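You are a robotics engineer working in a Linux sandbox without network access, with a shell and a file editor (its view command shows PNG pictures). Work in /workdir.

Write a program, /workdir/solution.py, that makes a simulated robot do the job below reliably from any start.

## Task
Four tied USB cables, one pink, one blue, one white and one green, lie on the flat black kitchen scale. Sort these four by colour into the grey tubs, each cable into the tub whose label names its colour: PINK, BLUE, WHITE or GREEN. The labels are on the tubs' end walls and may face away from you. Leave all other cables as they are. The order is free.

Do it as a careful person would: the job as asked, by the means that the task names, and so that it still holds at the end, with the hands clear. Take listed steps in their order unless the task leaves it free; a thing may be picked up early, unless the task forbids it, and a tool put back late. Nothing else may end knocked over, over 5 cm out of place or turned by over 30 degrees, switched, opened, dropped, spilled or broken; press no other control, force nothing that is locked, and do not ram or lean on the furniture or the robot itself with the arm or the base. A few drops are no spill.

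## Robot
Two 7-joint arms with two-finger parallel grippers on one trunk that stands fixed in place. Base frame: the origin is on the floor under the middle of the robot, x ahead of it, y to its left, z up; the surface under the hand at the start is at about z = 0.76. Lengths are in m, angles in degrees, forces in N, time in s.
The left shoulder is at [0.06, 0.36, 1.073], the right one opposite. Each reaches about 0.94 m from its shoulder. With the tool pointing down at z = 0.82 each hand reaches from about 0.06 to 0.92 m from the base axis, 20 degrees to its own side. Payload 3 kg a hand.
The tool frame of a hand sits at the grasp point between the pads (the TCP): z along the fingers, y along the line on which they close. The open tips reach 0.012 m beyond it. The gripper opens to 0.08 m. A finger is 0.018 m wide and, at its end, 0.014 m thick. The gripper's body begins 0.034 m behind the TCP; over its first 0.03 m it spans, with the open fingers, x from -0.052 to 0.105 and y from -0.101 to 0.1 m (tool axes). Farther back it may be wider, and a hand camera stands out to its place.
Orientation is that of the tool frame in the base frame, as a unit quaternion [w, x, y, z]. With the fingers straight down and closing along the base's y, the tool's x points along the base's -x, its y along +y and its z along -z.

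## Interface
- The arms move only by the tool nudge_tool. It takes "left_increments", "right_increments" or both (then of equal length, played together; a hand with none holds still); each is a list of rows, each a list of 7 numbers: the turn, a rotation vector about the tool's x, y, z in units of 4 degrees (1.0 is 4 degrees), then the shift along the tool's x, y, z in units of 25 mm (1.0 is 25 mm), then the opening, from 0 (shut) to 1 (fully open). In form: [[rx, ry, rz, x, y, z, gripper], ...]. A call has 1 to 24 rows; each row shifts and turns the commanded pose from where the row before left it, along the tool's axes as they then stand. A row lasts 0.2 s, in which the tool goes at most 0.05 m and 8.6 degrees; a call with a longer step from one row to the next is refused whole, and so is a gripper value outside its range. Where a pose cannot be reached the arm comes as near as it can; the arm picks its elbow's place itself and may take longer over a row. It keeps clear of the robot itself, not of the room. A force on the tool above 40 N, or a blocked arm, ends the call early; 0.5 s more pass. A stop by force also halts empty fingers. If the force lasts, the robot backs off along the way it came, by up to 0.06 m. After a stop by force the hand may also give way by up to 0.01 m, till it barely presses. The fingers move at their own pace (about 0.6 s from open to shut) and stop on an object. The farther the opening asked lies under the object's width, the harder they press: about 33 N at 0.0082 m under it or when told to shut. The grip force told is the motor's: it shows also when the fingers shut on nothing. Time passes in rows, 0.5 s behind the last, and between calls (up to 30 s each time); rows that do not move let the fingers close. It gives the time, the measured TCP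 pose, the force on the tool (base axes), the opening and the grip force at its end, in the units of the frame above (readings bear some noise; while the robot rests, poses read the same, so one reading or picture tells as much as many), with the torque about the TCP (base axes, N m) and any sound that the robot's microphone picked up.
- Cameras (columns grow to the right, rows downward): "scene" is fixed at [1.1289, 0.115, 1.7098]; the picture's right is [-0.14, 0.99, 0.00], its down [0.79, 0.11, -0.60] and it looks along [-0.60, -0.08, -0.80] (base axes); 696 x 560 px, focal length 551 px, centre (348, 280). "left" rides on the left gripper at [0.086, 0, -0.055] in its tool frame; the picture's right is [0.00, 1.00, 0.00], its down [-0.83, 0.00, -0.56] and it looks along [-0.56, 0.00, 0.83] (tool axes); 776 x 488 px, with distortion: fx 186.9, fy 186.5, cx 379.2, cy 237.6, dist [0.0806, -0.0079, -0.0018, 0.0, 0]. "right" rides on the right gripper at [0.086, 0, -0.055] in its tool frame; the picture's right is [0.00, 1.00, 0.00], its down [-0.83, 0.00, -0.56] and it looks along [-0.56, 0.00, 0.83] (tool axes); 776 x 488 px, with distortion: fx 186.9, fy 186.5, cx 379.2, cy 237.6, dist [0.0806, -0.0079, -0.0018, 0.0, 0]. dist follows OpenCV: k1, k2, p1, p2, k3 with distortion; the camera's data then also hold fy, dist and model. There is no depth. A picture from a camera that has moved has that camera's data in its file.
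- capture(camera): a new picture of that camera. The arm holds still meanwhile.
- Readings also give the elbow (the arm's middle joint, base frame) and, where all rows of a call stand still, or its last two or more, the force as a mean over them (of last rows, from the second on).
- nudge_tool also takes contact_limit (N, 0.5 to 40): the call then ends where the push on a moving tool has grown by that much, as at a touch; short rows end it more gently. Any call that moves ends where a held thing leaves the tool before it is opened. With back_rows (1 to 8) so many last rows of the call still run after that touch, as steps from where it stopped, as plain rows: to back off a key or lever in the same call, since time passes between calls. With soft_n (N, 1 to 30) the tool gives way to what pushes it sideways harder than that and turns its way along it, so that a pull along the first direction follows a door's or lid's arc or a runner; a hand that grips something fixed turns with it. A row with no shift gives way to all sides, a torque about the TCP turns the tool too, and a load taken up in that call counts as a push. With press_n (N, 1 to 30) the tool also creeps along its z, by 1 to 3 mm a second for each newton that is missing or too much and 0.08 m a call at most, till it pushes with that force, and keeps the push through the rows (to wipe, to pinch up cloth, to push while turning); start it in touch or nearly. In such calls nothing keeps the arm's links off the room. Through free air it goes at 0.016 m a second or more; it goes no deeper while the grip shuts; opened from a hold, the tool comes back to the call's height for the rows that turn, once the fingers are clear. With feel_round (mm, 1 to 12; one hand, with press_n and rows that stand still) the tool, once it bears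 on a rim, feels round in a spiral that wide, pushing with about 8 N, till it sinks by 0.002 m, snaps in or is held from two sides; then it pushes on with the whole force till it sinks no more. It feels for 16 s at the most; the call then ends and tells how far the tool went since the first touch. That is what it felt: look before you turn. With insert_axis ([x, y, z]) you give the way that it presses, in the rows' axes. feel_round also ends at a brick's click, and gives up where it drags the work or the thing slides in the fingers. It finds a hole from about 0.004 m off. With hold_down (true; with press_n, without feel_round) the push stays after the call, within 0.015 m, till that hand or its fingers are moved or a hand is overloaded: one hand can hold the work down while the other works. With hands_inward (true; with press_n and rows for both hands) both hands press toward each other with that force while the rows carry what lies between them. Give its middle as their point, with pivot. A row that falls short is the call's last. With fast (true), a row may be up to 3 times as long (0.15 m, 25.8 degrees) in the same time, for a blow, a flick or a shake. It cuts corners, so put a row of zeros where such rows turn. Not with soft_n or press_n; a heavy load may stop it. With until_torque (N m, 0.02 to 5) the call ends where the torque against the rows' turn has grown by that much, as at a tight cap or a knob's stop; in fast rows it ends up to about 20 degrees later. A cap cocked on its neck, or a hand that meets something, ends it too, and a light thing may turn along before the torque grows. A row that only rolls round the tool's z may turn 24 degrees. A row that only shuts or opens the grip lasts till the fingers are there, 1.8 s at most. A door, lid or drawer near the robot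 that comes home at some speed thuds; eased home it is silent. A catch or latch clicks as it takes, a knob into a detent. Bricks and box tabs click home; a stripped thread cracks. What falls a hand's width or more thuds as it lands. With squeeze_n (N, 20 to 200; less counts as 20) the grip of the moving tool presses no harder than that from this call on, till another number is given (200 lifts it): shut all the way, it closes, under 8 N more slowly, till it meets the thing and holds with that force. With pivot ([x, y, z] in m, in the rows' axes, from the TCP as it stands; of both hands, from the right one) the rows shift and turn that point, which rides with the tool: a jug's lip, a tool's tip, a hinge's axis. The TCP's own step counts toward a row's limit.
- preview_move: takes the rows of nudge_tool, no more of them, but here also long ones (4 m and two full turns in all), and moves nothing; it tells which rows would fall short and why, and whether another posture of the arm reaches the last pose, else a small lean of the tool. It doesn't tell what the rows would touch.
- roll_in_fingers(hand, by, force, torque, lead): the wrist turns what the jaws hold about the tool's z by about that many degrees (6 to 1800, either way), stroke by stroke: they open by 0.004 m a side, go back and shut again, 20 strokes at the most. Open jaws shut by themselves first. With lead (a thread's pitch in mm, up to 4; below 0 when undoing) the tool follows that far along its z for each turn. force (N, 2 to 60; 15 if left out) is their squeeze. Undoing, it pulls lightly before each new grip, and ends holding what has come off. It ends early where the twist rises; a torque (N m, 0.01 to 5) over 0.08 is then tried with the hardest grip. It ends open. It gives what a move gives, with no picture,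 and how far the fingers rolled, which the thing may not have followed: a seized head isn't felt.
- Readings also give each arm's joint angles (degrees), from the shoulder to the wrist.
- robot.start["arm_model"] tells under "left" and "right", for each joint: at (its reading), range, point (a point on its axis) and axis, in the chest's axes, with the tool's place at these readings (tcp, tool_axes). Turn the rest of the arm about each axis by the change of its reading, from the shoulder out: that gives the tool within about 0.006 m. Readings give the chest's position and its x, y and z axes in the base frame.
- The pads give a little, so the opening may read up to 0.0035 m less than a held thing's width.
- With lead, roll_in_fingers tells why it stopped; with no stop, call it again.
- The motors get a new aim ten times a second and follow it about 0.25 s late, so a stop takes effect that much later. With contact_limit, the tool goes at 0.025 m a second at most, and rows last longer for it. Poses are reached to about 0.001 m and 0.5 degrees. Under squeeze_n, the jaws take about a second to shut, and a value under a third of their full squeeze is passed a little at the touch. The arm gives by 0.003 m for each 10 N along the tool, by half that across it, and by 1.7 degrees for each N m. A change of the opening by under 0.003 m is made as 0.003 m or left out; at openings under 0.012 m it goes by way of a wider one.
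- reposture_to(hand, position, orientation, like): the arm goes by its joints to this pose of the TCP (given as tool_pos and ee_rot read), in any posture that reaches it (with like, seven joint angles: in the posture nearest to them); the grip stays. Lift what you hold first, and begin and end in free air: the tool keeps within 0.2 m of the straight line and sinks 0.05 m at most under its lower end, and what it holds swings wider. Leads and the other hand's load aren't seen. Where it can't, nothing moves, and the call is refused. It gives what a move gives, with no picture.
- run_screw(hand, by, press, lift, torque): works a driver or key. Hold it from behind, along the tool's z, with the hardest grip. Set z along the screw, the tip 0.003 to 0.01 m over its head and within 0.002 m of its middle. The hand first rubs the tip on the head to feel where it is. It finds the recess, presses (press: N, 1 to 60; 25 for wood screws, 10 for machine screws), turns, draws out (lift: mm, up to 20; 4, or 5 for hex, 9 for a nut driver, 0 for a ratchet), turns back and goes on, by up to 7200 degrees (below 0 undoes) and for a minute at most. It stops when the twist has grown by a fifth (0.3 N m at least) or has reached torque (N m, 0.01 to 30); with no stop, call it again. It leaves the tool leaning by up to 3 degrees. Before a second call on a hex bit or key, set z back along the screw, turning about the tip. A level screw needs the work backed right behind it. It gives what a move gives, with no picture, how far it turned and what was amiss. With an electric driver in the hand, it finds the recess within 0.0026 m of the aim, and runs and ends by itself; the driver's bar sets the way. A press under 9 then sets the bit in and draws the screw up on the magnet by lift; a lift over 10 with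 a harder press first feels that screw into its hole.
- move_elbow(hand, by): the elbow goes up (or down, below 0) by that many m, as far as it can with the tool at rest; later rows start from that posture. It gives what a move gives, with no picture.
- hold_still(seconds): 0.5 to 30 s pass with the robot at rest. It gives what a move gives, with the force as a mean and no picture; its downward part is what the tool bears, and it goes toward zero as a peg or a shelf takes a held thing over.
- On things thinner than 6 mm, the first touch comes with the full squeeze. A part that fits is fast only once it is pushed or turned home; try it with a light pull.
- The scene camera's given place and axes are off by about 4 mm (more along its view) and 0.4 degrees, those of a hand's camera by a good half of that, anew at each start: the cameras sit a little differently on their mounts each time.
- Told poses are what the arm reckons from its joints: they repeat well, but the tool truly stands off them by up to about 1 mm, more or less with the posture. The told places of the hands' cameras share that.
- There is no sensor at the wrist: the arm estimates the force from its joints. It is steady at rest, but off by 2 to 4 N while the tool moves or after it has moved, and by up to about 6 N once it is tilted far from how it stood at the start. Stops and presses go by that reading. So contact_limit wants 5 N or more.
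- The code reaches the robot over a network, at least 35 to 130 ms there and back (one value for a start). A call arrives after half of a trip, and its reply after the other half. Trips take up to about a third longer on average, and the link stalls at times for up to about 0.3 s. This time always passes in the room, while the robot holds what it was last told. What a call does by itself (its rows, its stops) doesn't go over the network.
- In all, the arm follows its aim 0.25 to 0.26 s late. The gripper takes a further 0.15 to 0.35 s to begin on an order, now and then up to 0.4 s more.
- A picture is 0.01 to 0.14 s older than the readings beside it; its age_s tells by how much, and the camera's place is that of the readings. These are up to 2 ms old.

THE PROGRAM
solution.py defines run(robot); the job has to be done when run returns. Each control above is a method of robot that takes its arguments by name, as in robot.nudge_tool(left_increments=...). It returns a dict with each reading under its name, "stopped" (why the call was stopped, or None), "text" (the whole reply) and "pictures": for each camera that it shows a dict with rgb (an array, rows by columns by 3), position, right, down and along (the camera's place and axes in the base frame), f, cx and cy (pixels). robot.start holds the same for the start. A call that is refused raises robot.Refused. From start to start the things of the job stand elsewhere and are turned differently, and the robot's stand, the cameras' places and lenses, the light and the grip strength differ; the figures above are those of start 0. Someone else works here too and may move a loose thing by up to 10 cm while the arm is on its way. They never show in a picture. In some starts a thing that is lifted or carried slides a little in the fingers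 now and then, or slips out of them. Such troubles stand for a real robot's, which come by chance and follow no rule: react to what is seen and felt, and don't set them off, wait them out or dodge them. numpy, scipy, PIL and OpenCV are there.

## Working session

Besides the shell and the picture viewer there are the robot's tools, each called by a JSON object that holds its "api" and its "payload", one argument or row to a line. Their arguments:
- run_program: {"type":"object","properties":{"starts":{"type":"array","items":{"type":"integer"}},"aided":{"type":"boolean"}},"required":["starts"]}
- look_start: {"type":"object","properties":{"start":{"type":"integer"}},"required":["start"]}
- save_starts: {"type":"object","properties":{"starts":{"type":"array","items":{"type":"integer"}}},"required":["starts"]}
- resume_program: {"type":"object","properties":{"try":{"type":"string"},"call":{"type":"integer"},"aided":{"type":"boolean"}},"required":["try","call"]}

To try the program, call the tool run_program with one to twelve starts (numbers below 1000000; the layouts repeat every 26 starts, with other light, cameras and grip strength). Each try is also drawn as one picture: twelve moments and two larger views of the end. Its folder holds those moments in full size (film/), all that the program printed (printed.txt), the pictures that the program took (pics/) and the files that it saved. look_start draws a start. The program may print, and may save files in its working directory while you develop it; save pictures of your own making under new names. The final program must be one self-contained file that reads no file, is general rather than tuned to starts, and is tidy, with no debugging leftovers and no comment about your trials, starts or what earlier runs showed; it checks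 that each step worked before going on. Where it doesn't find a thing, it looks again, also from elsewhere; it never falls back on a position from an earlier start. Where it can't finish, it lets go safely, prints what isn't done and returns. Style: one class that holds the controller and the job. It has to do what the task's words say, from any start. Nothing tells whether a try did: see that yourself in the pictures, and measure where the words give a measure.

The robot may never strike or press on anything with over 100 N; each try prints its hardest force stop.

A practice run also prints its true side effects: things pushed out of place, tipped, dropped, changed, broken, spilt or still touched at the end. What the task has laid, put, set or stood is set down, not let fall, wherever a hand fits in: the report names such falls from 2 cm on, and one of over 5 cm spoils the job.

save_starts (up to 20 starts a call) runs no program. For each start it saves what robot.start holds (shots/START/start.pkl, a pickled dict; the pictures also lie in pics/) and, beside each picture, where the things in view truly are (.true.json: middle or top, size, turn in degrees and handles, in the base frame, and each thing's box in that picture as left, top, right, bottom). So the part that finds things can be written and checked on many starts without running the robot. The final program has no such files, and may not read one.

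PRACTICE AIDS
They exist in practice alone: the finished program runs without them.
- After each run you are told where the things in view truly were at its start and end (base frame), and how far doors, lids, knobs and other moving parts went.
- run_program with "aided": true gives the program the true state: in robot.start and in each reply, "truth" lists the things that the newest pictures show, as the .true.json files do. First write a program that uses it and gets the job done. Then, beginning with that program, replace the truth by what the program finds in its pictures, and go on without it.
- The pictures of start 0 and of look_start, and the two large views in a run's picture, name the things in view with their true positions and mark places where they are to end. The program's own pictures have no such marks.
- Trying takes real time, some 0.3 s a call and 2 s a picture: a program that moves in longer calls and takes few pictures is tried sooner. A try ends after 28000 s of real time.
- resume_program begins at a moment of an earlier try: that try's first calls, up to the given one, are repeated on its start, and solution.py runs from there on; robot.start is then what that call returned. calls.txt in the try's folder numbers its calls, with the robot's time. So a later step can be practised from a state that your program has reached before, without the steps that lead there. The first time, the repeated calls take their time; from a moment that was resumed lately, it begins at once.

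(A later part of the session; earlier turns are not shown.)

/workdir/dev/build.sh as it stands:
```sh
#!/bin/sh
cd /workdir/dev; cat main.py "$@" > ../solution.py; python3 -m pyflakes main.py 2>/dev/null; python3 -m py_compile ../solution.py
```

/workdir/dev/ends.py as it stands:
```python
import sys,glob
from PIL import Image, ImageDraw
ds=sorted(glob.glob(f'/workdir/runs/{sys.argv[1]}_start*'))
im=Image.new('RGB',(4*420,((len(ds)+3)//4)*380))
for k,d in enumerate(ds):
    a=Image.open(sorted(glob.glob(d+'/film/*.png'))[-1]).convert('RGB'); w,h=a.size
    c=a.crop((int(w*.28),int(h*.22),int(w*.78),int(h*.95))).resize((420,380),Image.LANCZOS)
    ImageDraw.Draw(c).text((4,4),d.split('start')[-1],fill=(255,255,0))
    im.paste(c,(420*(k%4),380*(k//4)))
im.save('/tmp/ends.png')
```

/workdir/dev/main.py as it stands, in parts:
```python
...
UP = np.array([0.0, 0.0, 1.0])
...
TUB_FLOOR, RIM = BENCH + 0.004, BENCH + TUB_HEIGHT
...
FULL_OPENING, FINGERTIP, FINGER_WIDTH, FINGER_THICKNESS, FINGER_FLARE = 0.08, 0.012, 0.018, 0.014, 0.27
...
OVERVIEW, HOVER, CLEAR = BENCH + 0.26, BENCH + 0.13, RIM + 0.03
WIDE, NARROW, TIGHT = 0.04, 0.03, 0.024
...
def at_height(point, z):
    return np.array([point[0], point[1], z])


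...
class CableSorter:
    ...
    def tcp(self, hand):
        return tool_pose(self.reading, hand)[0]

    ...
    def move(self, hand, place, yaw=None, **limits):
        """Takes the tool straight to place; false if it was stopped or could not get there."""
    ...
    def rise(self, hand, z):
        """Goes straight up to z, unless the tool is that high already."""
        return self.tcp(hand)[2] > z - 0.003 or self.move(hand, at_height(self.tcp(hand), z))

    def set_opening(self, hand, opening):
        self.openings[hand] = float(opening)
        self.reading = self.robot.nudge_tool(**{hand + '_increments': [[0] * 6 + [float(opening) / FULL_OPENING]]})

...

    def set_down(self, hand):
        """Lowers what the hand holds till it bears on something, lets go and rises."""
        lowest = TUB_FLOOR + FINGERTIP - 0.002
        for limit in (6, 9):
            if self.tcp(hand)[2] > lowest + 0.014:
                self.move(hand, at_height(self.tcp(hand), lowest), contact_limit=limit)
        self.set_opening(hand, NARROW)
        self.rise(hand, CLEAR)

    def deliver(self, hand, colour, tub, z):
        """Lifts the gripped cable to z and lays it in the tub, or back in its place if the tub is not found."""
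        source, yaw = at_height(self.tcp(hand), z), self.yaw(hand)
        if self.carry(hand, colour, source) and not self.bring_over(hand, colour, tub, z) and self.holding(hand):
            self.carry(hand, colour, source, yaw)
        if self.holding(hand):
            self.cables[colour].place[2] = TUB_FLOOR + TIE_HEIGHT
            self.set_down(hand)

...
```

{"api": "run_program", "payload": {
  "starts": [2014,2015,2016,2017,2018,2019,2020,2021,2022,2023,2024,2025],
  "aided": false
}}

```text
start 2014: the program ran to its end; ended at 150 s after 110 calls; force stops 0; side effects: none; picture: runs/021_start2014/film.png
truly, at the start (base frame, m): pink tied USB cable middle [0.495, -0.049, 0.786], turned -90.0 degrees; tub marked PINK middle [0.601, 0.338, 0.782], turned 52.0 degrees; blue tied USB cable middle [0.55, -0.05, 0.785], turned -90.0 degrees; tub marked BLUE middle [0.6, 0.13, 0.782], turned -90.0 degrees; white tied USB cable middle [0.606, -0.049, 0.785], turned -90.0 degrees; tub marked WHITE middle [0.6, -0.23, 0.782], turned -90.0 degrees; green tied USB cable middle [0.67, -0.072, 0.785], turned 83.0 degrees; tub marked GREEN middle [0.589, -0.397, 0.782], turned -111.0 degrees; copper wool tip cleaner middle [0.77, 0.143, 0.776], turned -90.0 degrees; kitchen scale middle [0.58, -0.05, 0.769], turned -90.0 degrees; kitchen scale tare button middle [0.494, -0.105, 0.779], slid to -0.0 (shut 0.0, open 0.002); holder jaw middle [0.804, 0.218, 0.776], slid to -0.0 (shut 0.0, open 0.03); green wide USB plug middle [0.741, -0.005, 0.763], turned 114.0 degrees; circuit board holder middle [0.805, 0.217, 0.769], turned -112.0 degrees; rosin dish middle [0.811, 0.273, 0.763], turned -90.0 degrees; green small USB plug middle [0.737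, -0.084, 0.764], turned -122.0 degrees
truly, at the end (base frame, m): pink tied USB cable middle [0.598, 0.337, 0.771], turned -38.0 degrees; tub marked PINK middle [0.601, 0.338, 0.782], turned 52.0 degrees; blue tied USB cable middle [0.602, 0.132, 0.771], turned -180.0 degrees; tub marked BLUE middle [0.6, 0.13, 0.782], turned -90.0 degrees; white tied USB cable middle [0.6, -0.227, 0.771], turned 176.0 degrees; tub marked WHITE middle [0.6, -0.23, 0.782], turned -90.0 degrees; green tied USB cable middle [0.592, -0.396, 0.771], turned 161.0 degrees; tub marked GREEN middle [0.589, -0.397, 0.782], turned -111.0 degrees; kitchen scale tare button middle [0.494, -0.105, 0.779], slid to -0.0 (shut 0.0, open 0.002); rosin dish middle [0.811, 0.273, 0.763], turned -90.0 degrees
truly, parts that move: kitchen scale tare button slides from 0 (shut) to 2 (open) mm: -0 at the start, -0 to 0.1 on the way, -0 at the end; holder jaw slides from 0 (shut) to 30 (open) mm: -0 at the start, -0 to -0 on the way, -0 at the end; soldering station switch turns from -12 (shut) to 12 (open) degrees: -12 at the start, -12 to -12 on the way, -12 at the end
Done: each of the four cables lies in its tub.

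start 2015: the program ran to its end; ended at 156 s after 116 calls; force stops 0; side effects: none; picture: runs/021_start2015/film.png
truly, at the start (base frame, m): pink tied USB cable middle [0.595, 0.001, 0.786], turned -90.0 degrees; tub marked PINK middle [0.684, 0.397, 0.782], turned 38.0 degrees; blue tied USB cable middle [0.65, 0.0, 0.785], turned -90.0 degrees; tub marked BLUE middle [0.7, 0.18, 0.782], turned -90.0 degrees; white tied USB cable middle [0.706, 0.001, 0.785], turned -90.0 degrees; tub marked WHITE middle [0.7, -0.18, 0.782], turned -90.0 degrees; green tied USB cable middle [0.761, 0.0, 0.785], turned -90.0 degrees; tub marked GREEN middle [0.67, -0.335, 0.782], turned -121.0 degrees; kitchen scale tare button middle [0.594, -0.055, 0.779], slid to -0.0 (shut 0.0, open 0.002); kitchen scale middle [0.68, 0.0, 0.769], turned -90.0 degrees; green small USB plug middle [0.837, -0.034, 0.764], turned -122.0 degrees; glass dipping dish middle [0.9, -0.135, 0.77], turned -90.0 degrees
truly, at the end (base frame, m): pink tied USB cable middle [0.681, 0.397, 0.771], turned -53.0 degrees; tub marked PINK middle [0.684, 0.397, 0.782], turned 38.0 degrees; blue tied USB cable middle [0.701, 0.182, 0.771], turned 180.0 degrees; tub marked BLUE middle [0.7, 0.18, 0.782], turned -90.0 degrees; white tied USB cable middle [0.698, -0.183, 0.771], turned -1.0 degrees; tub marked WHITE middle [0.7, -0.18, 0.782], turned -90.0 degrees; green tied USB cable middle [0.669, -0.336, 0.771], turned -30.0 degrees; tub marked GREEN middle [0.67, -0.335, 0.782], turned -121.0 degrees
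truly, parts that move: kitchen scale tare button slides from 0 (shut) to 2 (open) mm: -0 at the start, -0 to -0 on the way, -0 at the end; holder jaw slides from 0 (shut) to 30 (open) mm: -0 at the start, -0 to -0 on the way, -0 at the end
Done: each of the four cables lies in its tub.

start 2016: the program ran to its end; ended at 162 s after 121 calls; force stops 0; side effects: none; picture: runs/021_start2016/film.png
truly, at the start (base frame, m): pink tied USB cable middle [0.595, -0.049, 0.786], turned -90.0 degrees; tub marked PINK middle [0.735, 0.262, 0.782], turned -172.0 degrees; blue tied USB cable middle [0.65, -0.05, 0.785], turned -90.0 degrees; tub marked BLUE middle [0.683, 0.107, 0.782], turned 84.0 degrees; white tied USB cable middle [0.703, -0.025, 0.785], turned 91.0 degrees; tub marked WHITE middle [0.74, -0.233, 0.782], turned -85.0 degrees; green tied USB cable middle [0.761, -0.049, 0.785], turned -90.0 degrees; tub marked GREEN middle [0.739, -0.419, 0.782], turned -141.0 degrees; kitchen scale tare button middle [0.594, -0.105, 0.779], slid to -0.0 (shut 0.0, open 0.002); kitchen scale middle [0.68, -0.05, 0.769], turned -90.0 degrees; copper wool tip cleaner middle [0.87, 0.143, 0.776], turned -90.0 degrees
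truly, at the end (base frame, m): pink tied USB cable middle [0.734, 0.263, 0.771], turned -83.0 degrees; tub marked PINK middle [0.737, 0.262, 0.782], turned -172.0 degrees; blue tied USB cable middle [0.728, 0.109, 0.771], turned -5.0 degrees; tub marked BLUE middle [0.73, 0.11, 0.782], turned 85.0 degrees; white tied USB cable middle [0.738, -0.235, 0.771], turned 4.0 degrees; tub marked WHITE middle [0.74, -0.233, 0.782], turned -85.0 degrees; green tied USB cable middle [0.741, -0.421, 0.771], turned -49.0 degrees; tub marked GREEN middle [0.739, -0.419, 0.782], turned -141.0 degrees; kitchen scale tare button middle [0.594, -0.105, 0.779], slid to -0.0 (shut 0.0, open 0.002)
truly, parts that move: kitchen scale tare button slides from 0 (shut) to 2 (open) mm: -0 at the start, -0 to -0 on the way, -0 at the end; holder jaw slides from 0 (shut) to 30 (open) mm: -0 at the start, -0 to -0 on the way, -0 at the end; soldering station switch turns from -12 (shut) to 12 (open) degrees: -12 at the start, -12 to -12 on the way, -12 at the end; soldering heat dial turns from 0 (shut) to 270 (open) degrees: 0 at the start, 0 to 0 on the way, 0 at the end
Done: each of the four cables lies in its tub.

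start 2017: the program ran to its end; ended at 158 s after 114 calls; force stops 0; side effects: none; picture: runs/021_start2017/film.png
truly, at the start (base frame, m): pink tied USB cable middle [0.495, 0.001, 0.786], turned -90.0 degrees; tub marked PINK middle [0.574, 0.413, 0.782], turned 150.0 degrees; blue tied USB cable middle [0.55, 0.0, 0.785], turned -90.0 degrees; tub marked BLUE middle [0.574, 0.193, 0.782], turned 176.0 degrees; white tied USB cable middle [0.606, 0.001, 0.785], turned -90.0 degrees; tub marked WHITE middle [0.574, -0.187, 0.782], turned -112.0 degrees; green tied USB cable middle [0.661, 0.0, 0.785], turned -90.0 degrees; tub marked GREEN middle [0.567, -0.354, 0.782], turned 69.0 degrees; glass dipping dish middle [0.8, -0.135, 0.77], turned -90.0 degrees; soldering iron cord middle [0.845, -0.269, 0.768]; green small USB plug middle [0.737, -0.034, 0.764], turned -122.0 degrees; loose orange rubber ring middle [0.807, -0.076, 0.761]; kitchen scale tare button middle [0.494, -0.055, 0.779], slid to -0.0 (shut 0.0, open 0.002); kitchen scale middle [0.58, 0.0, 0.769], turned -90.0 degrees; blue small USB plug middle [0.854, -0.075, 0.764], turned -112.0 degrees; green untied USB cable middle [0.789, 0.0, 0.764]
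truly, at the end (base frame, m): pink tied USB cable middle [0.571, 0.415, 0.771], turned -120.0 degrees; tub marked PINK middle [0.572, 0.414, 0.782], turned 150.0 degrees; blue tied USB cable middle [0.572, 0.194, 0.771], turned -94.0 degrees; tub marked BLUE middle [0.574, 0.193, 0.782], turned 176.0 degrees; white tied USB cable middle [0.577, -0.19, 0.771], turned -25.0 degrees; tub marked WHITE middle [0.574, -0.187, 0.782], turned -112.0 degrees; green tied USB cable middle [0.569, -0.356, 0.771], turned -19.0 degrees; tub marked GREEN middle [0.567, -0.354, 0.782], turned 69.0 degrees; rosin dish middle [0.812, 0.323, 0.763], turned -90.0 degrees; holder jaw middle [0.804, 0.267, 0.776], slid to -0.0 (shut 0.0, open 0.03); circuit board holder middle [0.805, 0.267, 0.769], turned -112.0 degrees; copper wool tip cleaner middle [0.77, 0.193, 0.776], turned -90.0 degrees
truly, parts that move: kitchen scale tare button slides from 0 (shut) to 2 (open) mm: -0 at the start, -0 to -0 on the way, -0 at the end; holder jaw slides from 0 (shut) to 30 (open) mm: -0 at the start, -0 to -0 on the way, -0 at the end
Done: each of the four cables lies in its tub.

start 2018: the program ran to its end; ended at 158 s after 117 calls; force stops 0; side effects: none; picture: runs/021_start2018/film.png
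truly, at the start (base frame, m): pink tied USB cable middle [0.495, 0.001, 0.786], turned -90.0 degrees; tub marked PINK middle [0.588, 0.383, 0.782], turned -100.0 degrees; blue tied USB cable middle [0.55, 0.0, 0.785], turned -90.0 degrees; tub marked BLUE middle [0.6, 0.18, 0.782], turned -90.0 degrees; white tied USB cable middle [0.606, 0.001, 0.785], turned -90.0 degrees; tub marked WHITE middle [0.595, -0.199, 0.782], turned 103.0 degrees; green tied USB cable middle [0.661, 0.001, 0.785], turned -90.0 degrees; tub marked GREEN middle [0.611, -0.36, 0.782], turned 111.0 degrees; copper wool tip cleaner middle [0.77, 0.193, 0.776], turned -90.0 degrees; kitchen scale middle [0.58, 0.0, 0.769], turned -90.0 degrees; green wide USB plug middle [0.741, 0.045, 0.763], turned 114.0 degrees; holder jaw middle [0.804, 0.268, 0.776], slid to -0.0 (shut 0.0, open 0.03); circuit board holder middle [0.805, 0.267, 0.769], turned -112.0 degrees; kitchen scale tare button middle [0.494, -0.055, 0.779], slid to -0.0 (shut 0.0, open 0.002); rosin dish middle [0.811, 0.323, 0.763], turned -90.0 degrees; green small USB plug middle [0.737, -0.034, 0.764], turned -122.0 degrees
truly, at the end (base frame, m): pink tied USB cable middle [0.588, 0.383, 0.771], turned -10.0 degrees; tub marked PINK middle [0.589, 0.387, 0.782], turned -100.0 degrees; blue tied USB cable middle [0.601, 0.183, 0.771], turned 180.0 degrees; tub marked BLUE middle [0.6, 0.18, 0.782], turned -90.0 degrees; white tied USB cable middle [0.596, -0.197, 0.771], turned -170.0 degrees; tub marked WHITE middle [0.595, -0.199, 0.782], turned 103.0 degrees; green tied USB cable middle [0.612, -0.359, 0.771], turned -158.0 degrees; tub marked GREEN middle [0.611, -0.36, 0.782], turned 111.0 degrees; rosin dish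 middle [0.811, 0.323, 0.763], turned -90.0 degrees; holder jaw middle [0.804, 0.268, 0.776], slid to -0.0 (shut 0.0, open 0.03); circuit board holder middle [0.805, 0.267, 0.769], turned -112.0 degrees; copper wool tip cleaner middle [0.77, 0.193, 0.776], turned -90.0 degrees
truly, parts that move: holder jaw slides from 0 (shut) to 30 (open) mm: -0 at the start, -0 to -0 on the way, -0 at the end; kitchen scale tare button slides from 0 (shut) to 2 (open) mm: -0 at the start, -0 to -0 on the way, -0 at the end
Done: each of the four cables lies in its tub.

start 2019: the program ran to its end; ended at 150 s after 113 calls; force stops 0; side effects: none; picture: runs/021_start2019/film.png
truly, at the start (base frame, m): pink tied USB cable middle [0.545, 0.001, 0.786], turned -90.0 degrees; tub marked PINK middle [0.621, 0.397, 0.782], turned -76.0 degrees; blue tied USB cable middle [0.6, 0.0, 0.785], turned -90.0 degrees; tub marked BLUE middle [0.633, 0.161, 0.782], turned 88.0 degrees; white tied USB cable middle [0.656, 0.001, 0.785], turned -90.0 degrees; tub marked WHITE middle [0.658, -0.194, 0.782], turned -89.0 degrees; green tied USB cable middle [0.711, 0.0, 0.785], turned -90.0 degrees; tub marked GREEN middle [0.621, -0.371, 0.782], turned 142.0 degrees; kitchen scale tare button middle [0.544, -0.055, 0.779], slid to -0.0 (shut 0.0, open 0.002); kitchen scale middle [0.63, 0.0, 0.769], turned -90.0 degrees; copper wool tip cleaner middle [0.82, 0.193, 0.776], turned -90.0 degrees
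truly, at the end (base frame, m): pink tied USB cable middle [0.623, 0.4, 0.771], turned -167.0 degrees; tub marked PINK middle [0.621, 0.397, 0.782], turned -76.0 degrees; blue tied USB cable middle [0.632, 0.155, 0.771], turned -1.0 degrees; tub marked BLUE middle [0.633, 0.161, 0.782], turned 88.0 degrees; white tied USB cable middle [0.658, -0.191, 0.771], turned 177.0 degrees; tub marked WHITE middle [0.658, -0.194, 0.782], turned -89.0 degrees; green tied USB cable middle [0.62, -0.371, 0.771], turned -127.0 degrees; tub marked GREEN middle [0.621, -0.371, 0.782], turned 142.0 degrees
truly, parts that move: kitchen scale tare button slides from 0 (shut) to 2 (open) mm: -0 at the start, -0 to -0 on the way, -0 at the end; holder jaw slides from 0 (shut) to 30 (open) mm: -0 at the start, -0 to -0 on the way, -0 at the end
Done: each of the four cables lies in its tub.

start 2020: the program ran to its end; ended at 151 s after 114 calls; force stops 0; side effects: none; picture: runs/021_start2020/film.png
truly, at the start (base frame, m): pink tied USB cable middle [0.495, -0.049, 0.786], turned -90.0 degrees; tub marked PINK middle [0.644, 0.307, 0.782], turned -97.0 degrees; blue tied USB cable middle [0.55, -0.05, 0.785], turned -90.0 degrees; tub marked BLUE middle [0.577, 0.126, 0.782], turned -71.0 degrees; white tied USB cable middle [0.606, -0.049, 0.785], turned -90.0 degrees; tub marked WHITE middle [0.6, -0.23, 0.782], turned -90.0 degrees; green tied USB cable middle [0.661, -0.05, 0.785], turned -90.0 degrees; tub marked GREEN middle [0.639, -0.395, 0.782], turned -148.0 degrees; kitchen scale tare button middle [0.494, -0.105, 0.779], slid to -0.0 (shut 0.0, open 0.002); copper wool tip cleaner middle [0.77, 0.143, 0.776], turned -90.0 degrees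; kitchen scale middle [0.58, -0.05, 0.769], turned -90.0 degrees; holder jaw middle [0.804, 0.217, 0.776], slid to -0.0 (shut 0.0, open 0.03); green wide USB plug middle [0.741, -0.005, 0.763], turned 114.0 degrees; circuit board holder middle [0.805, 0.217, 0.769], turned -112.0 degrees; rosin dish middle [0.811, 0.273, 0.763], turned -90.0 degrees; lamp shade middle [0.975, 0.238, 0.984], turned to -0.0 degrees (shut -25.0, open 35.0)
truly, at the end (base frame, m): pink tied USB cable middle [0.641, 0.306, 0.771], turned -8.0 degrees; tub marked PINK middle [0.644, 0.307, 0.782], turned -97.0 degrees; blue tied USB cable middle [0.576, 0.129, 0.771], turned -160.0 degrees; tub marked BLUE middle [0.577, 0.126, 0.782], turned -71.0 degrees; white tied USB cable middle [0.602, -0.233, 0.771], turned -4.0 degrees; tub marked WHITE middle [0.6, -0.23, 0.782], turned -90.0 degrees; green tied USB cable middle [0.637, -0.395, 0.771], turned -57.0 degrees; tub marked GREEN middle [0.639, -0.395, 0.782], turned -148.0 degrees; kitchen scale tare button middle [0.494, -0.105, 0.779], slid to -0.0 (shut 0.0, open 0.002); rosin dish middle [0.811, 0.273, 0.763], turned -90.0 degrees
truly, parts that move: kitchen scale tare button slides from 0 (shut) to 2 (open) mm: -0 at the start, -0 to -0 on the way, -0 at the end; holder jaw slides from 0 (shut) to 30 (open) mm: -0 at the start, -0 to -0 on the way, -0 at the end; lamp shade turns from -25 (shut) to 35 (open) degrees: -0 at the start, -0 to -0 on the way, -0 at the end
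Done: each of the four cables lies in its tub.

start 2021: the program ran to its end; ended at 151 s after 111 calls; force stops 0; side effects: none; picture: runs/021_start2021/film.png
truly, at the start (base frame, m): pink tied USB cable middle [0.545, 0.051, 0.786], turned -90.0 degrees; tub marked PINK middle [0.628, 0.407, 0.782], turned 179.0 degrees; blue tied USB cable middle [0.6, 0.05, 0.785], turned -90.0 degrees; tub marked BLUE middle [0.666, 0.22, 0.782], turned -87.0 degrees; white tied USB cable middle [0.656, 0.051, 0.785], turned -90.0 degrees; tub marked WHITE middle [0.696, -0.116, 0.782], turned 84.0 degrees; green tied USB cable middle [0.724, 0.069, 0.785], turned -88.0 degrees; tub marked GREEN middle [0.705, -0.272, 0.782], turned -108.0 degrees; kitchen scale tare button middle [0.544, -0.005, 0.779], slid to -0.0 (shut 0.0, open 0.002); glass dipping dish middle [0.85, -0.085, 0.77], turned -90.0 degrees; kitchen scale middle [0.63, 0.05, 0.769], turned -90.0 degrees; green small USB plug middle [0.787, 0.016, 0.764], turned -122.0 degrees; soldering iron cord middle [0.895, -0.219, 0.768]; loose orange rubber ring middle [0.857, -0.025, 0.761]; green untied USB cable middle [0.839, 0.05, 0.764]; blue small USB plug middle [0.904, -0.025, 0.764], turned -112.0 degrees
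truly, at the end (base frame, m): pink tied USB cable middle [0.625, 0.409, 0.771], turned -92.0 degrees; tub marked PINK middle [0.628, 0.407, 0.782], turned 179.0 degrees; blue tied USB cable middle [0.667, 0.222, 0.771], turned -177.0 degrees; tub marked BLUE middle [0.666, 0.22, 0.782], turned -87.0 degrees; white tied USB cable middle [0.696, -0.115, 0.771], turned -12.0 degrees; tub marked WHITE middle [0.696, -0.116, 0.782], turned 84.0 degrees; green tied USB cable middle [0.706, -0.276, 0.771], turned -16.0 degrees; tub marked GREEN middle [0.705, -0.272, 0.782], turned -108.0 degrees
truly, parts that move: kitchen scale tare button slides from 0 (shut) to 2 (open) mm: -0 at the start, -0 to -0 on the way, -0 at the end; holder jaw slides from 0 (shut) to 30 (open) mm: -0 at the start, -0 to -0 on the way, -0 at the end
Done: each of the four cables lies in its tub.

start 2022: the program ran to its end; ended at 159 s after 122 calls; force stops 0; side effects: none; picture: runs/021_start2022/film.png
truly, at the start (base frame, m): pink tied USB cable middle [0.545, -0.049, 0.786], turned -90.0 degrees; tub marked PINK middle [0.625, 0.356, 0.782], turned -9.0 degrees; blue tied USB cable middle [0.6, -0.05, 0.785], turned -90.0 degrees; tub marked BLUE middle [0.63, 0.173, 0.782], turned 8.0 degrees; white tied USB cable middle [0.656, -0.049, 0.785], turned -90.0 degrees; tub marked WHITE middle [0.625, -0.229, 0.782], turned 117.0 degrees; green tied USB cable middle [0.711, -0.05, 0.785], turned -90.0 degrees; tub marked GREEN middle [0.665, -0.411, 0.782], turned -72.0 degrees; copper wool tip cleaner middle [0.82, 0.143, 0.776], turned -90.0 degrees; holder jaw middle [0.854, 0.217, 0.776], slid to -0.0 (shut 0.0, open 0.03); circuit board holder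 middle [0.855, 0.217, 0.769], turned -112.0 degrees; rosin dish middle [0.861, 0.273, 0.763], turned -90.0 degrees; kitchen scale tare button middle [0.544, -0.105, 0.779], slid to -0.0 (shut 0.0, open 0.002); lamp shade middle [1.025, 0.238, 0.984], turned to -0.0 degrees (shut -25.0, open 35.0); kitchen scale middle [0.63, -0.05, 0.769], turned -90.0 degrees; green wide USB plug middle [0.791, -0.005, 0.763], turned 114.0 degrees
truly, at the end (base frame, m): pink tied USB cable middle [0.623, 0.359, 0.771], turned -100.0 degrees; tub marked PINK middle [0.625, 0.356, 0.782], turned -9.0 degrees; blue tied USB cable middle [0.628, 0.174, 0.771], turned -81.0 degrees; tub marked BLUE middle [0.63, 0.173, 0.782], turned 8.0 degrees; white tied USB cable middle [0.693, -0.271, 0.771], turned -157.0 degrees; tub marked WHITE middle [0.695, -0.272, 0.782], turned 117.0 degrees; green tied USB cable middle [0.663, -0.408, 0.771], turned -160.0 degrees; tub marked GREEN middle [0.665, -0.411, 0.782], turned -72.0 degrees; kitchen scale tare button middle [0.544, -0.105, 0.779], slid to -0.0 (shut 0.0, open 0.002)
truly, parts that move: holder jaw slides from 0 (shut) to 30 (open) mm: -0 at the start, -0 to -0 on the way, -0 at the end; kitchen scale tare button slides from 0 (shut) to 2 (open) mm: -0 at the start, -0 to -0 on the way, -0 at the end; lamp shade turns from -25 (shut) to 35 (open) degrees: -0 at the start, -0 to -0 on the way, -0 at the end; soldering station switch turns from -12 (shut) to 12 (open) degrees: -12 at the start, -12 to -12 on the way, -12 at the end
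Done: each of the four cables lies in its tub.

start 2023: the program ran to its end; ended at 150 s after 115 calls; force stops 0; side effects: none; picture: runs/021_start2023/film.png
truly, at the start (base frame, m): pink tied USB cable middle [0.495, 0.051, 0.786], turned -90.0 degrees; tub marked PINK middle [0.58, 0.44, 0.782], turned 5.0 degrees; blue tied USB cable middle [0.55, 0.05, 0.785], turned -90.0 degrees; tub marked BLUE middle [0.607, 0.274, 0.782], turned 89.0 degrees; white tied USB cable middle [0.606, 0.051, 0.785], turned -90.0 degrees; tub marked WHITE middle [0.6, -0.13, 0.782], turned -90.0 degrees; green tied USB cable middle [0.661, 0.05, 0.785], turned -90.0 degrees; tub marked GREEN middle [0.583, -0.296, 0.782], turned 5.0 degrees; kitchen scale tare button middle [0.494, -0.005, 0.779], slid to -0.0 (shut 0.0, open 0.002); glass dipping dish middle [0.8, -0.085, 0.77], turned -90.0 degrees; copper wool tip cleaner middle [0.77, 0.243, 0.776], turned -90.0 degrees; soldering iron cord middle [0.845, -0.219, 0.768]; kitchen scale middle [0.58, 0.05, 0.769], turned -90.0 degrees; holder jaw middle [0.804, 0.317, 0.776], slid to -0.0 (shut 0.0, open 0.03); green small USB plug middle [0.737, 0.016, 0.764], turned -122.0 degrees; circuit board holder middle [0.805, 0.317, 0.769], turned -112.0 degrees
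truly, at the end (base frame, m): pink tied USB cable middle [0.578, 0.44, 0.771], turned -87.0 degrees; tub marked PINK middle [0.58, 0.44, 0.782], turned 5.0 degrees; blue tied USB cable middle [0.608, 0.274, 0.771], turned 1.0 degrees; tub marked BLUE middle [0.607, 0.274, 0.782], turned 89.0 degrees; white tied USB cable middle [0.596, -0.131, 0.771], turned -1.0 degrees; tub marked WHITE middle [0.6, -0.13, 0.782], turned -90.0 degrees; green tied USB cable middle [0.58, -0.296, 0.771], turned -84.0 degrees; tub marked GREEN middle [0.583, -0.296, 0.782], turned 5.0 degrees; holder jaw middle [0.804, 0.317, 0.776], slid to -0.0 (shut 0.0, open 0.03); copper wool tip cleaner middle [0.77, 0.243, 0.776], turned -90.0 degrees; rosin dish middle [0.812, 0.373, 0.763], turned -90.0 degrees; circuit board holder middle [0.805, 0.317, 0.769], turned -112.0 degrees
truly, parts that move: kitchen scale tare button slides from 0 (shut) to 2 (open) mm: -0 at the start, -0 to -0 on the way, -0 at the end; holder jaw slides from 0 (shut) to 30 (open) mm: -0 at the start, -0 to -0 on the way, -0 at the end
Done: each of the four cables lies in its tub.

start 2024: the program ran to its end; ended at 140 s after 109 calls; force stops 0; side effects: none; picture: runs/021_start2024/film.png
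truly, at the start (base frame, m): pink tied USB cable middle [0.545, -0.03, 0.787], turned -87.0 degrees; tub marked PINK middle [0.642, 0.345, 0.782], turned -50.0 degrees; blue tied USB cable middle [0.6, 0.0, 0.785], turned -90.0 degrees; tub marked BLUE middle [0.65, 0.18, 0.782], turned -90.0 degrees; white tied USB cable middle [0.656, 0.001, 0.785], turned -90.0 degrees; tub marked WHITE middle [0.692, -0.183, 0.782], turned -83.0 degrees; green tied USB cable middle [0.711, 0.001, 0.785], turned -90.0 degrees; tub marked GREEN middle [0.634, -0.322, 0.782], turned 100.0 degrees; copper wool tip cleaner middle [0.82, 0.193, 0.776], turned -90.0 degrees; holder jaw middle [0.854, 0.268, 0.776], slid to -0.0 (shut 0.0, open 0.03); circuit board holder middle [0.855, 0.267, 0.769], turned -112.0 degrees; kitchen scale tare button middle [0.544, -0.055, 0.779], slid to -0.0 (shut 0.0, open 0.002); rosin dish middle [0.861, 0.323, 0.763], turned -90.0 degrees; lamp shade middle [1.025, 0.289, 0.984], turned to -0.0 degrees (shut -25.0, open 35.0); kitchen scale middle [0.63, 0.0, 0.769], turned -90.0 degrees; glass dipping dish middle [0.85, -0.135, 0.77], turned -90.0 degrees
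truly, at the end (base frame, m): pink tied USB cable middle [0.639, 0.347, 0.771], turned -140.0 degrees; tub marked PINK middle [0.641, 0.346, 0.782], turned -50.0 degrees; blue tied USB cable middle [0.65, 0.181, 0.771], turned -180.0 degrees; tub marked BLUE middle [0.65, 0.18, 0.782], turned -90.0 degrees; white tied USB cable middle [0.693, -0.18, 0.771], turned -175.0 degrees; tub marked WHITE middle [0.692, -0.183, 0.782], turned -83.0 degrees; green tied USB cable middle [0.636, -0.32, 0.771], turned -168.0 degrees; tub marked GREEN middle [0.634, -0.322, 0.782], turned 100.0 degrees
truly, parts that move: holder jaw slides from 0 (shut) to 30 (open) mm: -0 at the start, -0 to -0 on the way, -0 at the end; kitchen scale tare button slides from 0 (shut) to 2 (open) mm: -0 at the start, -0 to -0 on the way, -0 at the end; lamp shade turns from -25 (shut) to 35 (open) degrees: -0 at the start, -0 to -0 on the way, -0 at the end
Done: each of the four cables lies in its tub.

start 2025: the program ran to its end; ended at 163 s after 114 calls; force stops 0; side effects: none; picture: runs/021_start2025/film.png
truly, at the start (base frame, m): pink tied USB cable middle [0.495, 0.001, 0.786], turned -90.0 degrees; tub marked PINK middle [0.64, 0.424, 0.782], turned -41.0 degrees; blue tied USB cable middle [0.55, 0.0, 0.785], turned -90.0 degrees; tub marked BLUE middle [0.6, 0.18, 0.782], turned -90.0 degrees; white tied USB cable middle [0.606, 0.001, 0.785], turned -90.0 degrees; tub marked WHITE middle [0.6, -0.18, 0.782], turned -90.0 degrees; green tied USB cable middle [0.661, 0.0, 0.785], turned -90.0 degrees; tub marked GREEN middle [0.612, -0.341, 0.782], turned 112.0 degrees; copper wool tip cleaner middle [0.77, 0.193, 0.776], turned -90.0 degrees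; holder jaw middle [0.804, 0.267, 0.776], slid to -0.0 (shut 0.0, open 0.03); circuit board holder middle [0.805, 0.267, 0.769], turned -112.0 degrees; rosin dish middle [0.812, 0.323, 0.763], turned -90.0 degrees; kitchen scale middle [0.58, 0.0, 0.769], turned -90.0 degrees; kitchen scale tare button middle [0.494, -0.055, 0.779], slid to -0.0 (shut 0.0, open 0.002); green wide USB plug middle [0.741, 0.045, 0.763], turned 114.0 degrees; lamp shade middle [0.975, 0.288, 0.984], turned to -0.0 degrees (shut -25.0, open 35.0)
truly, at the end (base frame, m): pink tied USB cable middle [0.639, 0.427, 0.771], turned -132.0 degrees; tub marked PINK middle [0.64, 0.424, 0.782], turned -41.0 degrees; blue tied USB cable middle [0.601, 0.182, 0.771], turned 180.0 degrees; tub marked BLUE middle [0.6, 0.18, 0.782], turned -90.0 degrees; white tied USB cable middle [0.601, -0.184, 0.771], turned 178.0 degrees; tub marked WHITE middle [0.6, -0.18, 0.782], turned -90.0 degrees; green tied USB cable middle [0.614, -0.34, 0.771], turned -157.0 degrees; tub marked GREEN middle [0.612, -0.341, 0.782], turned 112.0 degrees; rosin dish middle [0.812, 0.323, 0.763], turned -90.0 degrees; holder jaw middle [0.804, 0.267, 0.776], slid to -0.0 (shut 0.0, open 0.03); circuit board holder middle [0.805, 0.267, 0.769], turned -112.0 degrees; copper wool tip cleaner middle [0.77, 0.193, 0.776], turned -90.0 degrees
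truly, parts that move: holder jaw slides from 0 (shut) to 30 (open) mm: -0 at the start, -0 to -0 on the way, -0 at the end; kitchen scale tare button slides from 0 (shut) to 2 (open) mm: -0 at the start, -0 to -0 on the way, -0 at the end; lamp shade turns from -25 (shut) to 35 (open) degrees: -0 at the start, -0 to -0 on the way, -0 at the end; soldering station switch turns from -12 (shut) to 12 (open) degrees: -12 at the start, -12 to -12 on the way, -12 at the end
Done: each of the four cables lies in its tub.
```

```bash
cd /workdir/dev; python3 - <<'E'
s=open('main.py').read()
old=s[s.index('    def set_down('):s.index('    def deliver(')]
new='''    def set_down(self, hand):
        """Lowers what the hand holds till it bears on something, takes the pressure off, lets go and rises."""
        lowest = TUB_FLOOR + FINGERTIP - 0.002
        for limit in (6, 9):
            if self.tcp(hand)[2] > lowest + 0.014:
                self.move(hand, at_height(self.tcp(hand), lowest), contact_limit=limit)
        self.move(hand, self.tcp(hand) + 0.0015 * UP)
        self.set_opening(hand, NARROW)
        self.rise(hand, CLEAR)

'''
open('main.py','w').write(s.replace(old,new))
E
./build.sh; python3 ends.py 021; diff main.py main_v2.py
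```

```text
784c784
<         """Lowers what the hand holds till it bears on something, takes the pressure off, lets go and rises."""
---
>         """Lowers what the hand holds till it bears on something, lets go and rises."""
789d788
<         self.move(hand, self.tcp(hand) + 0.0015 * UP)
```

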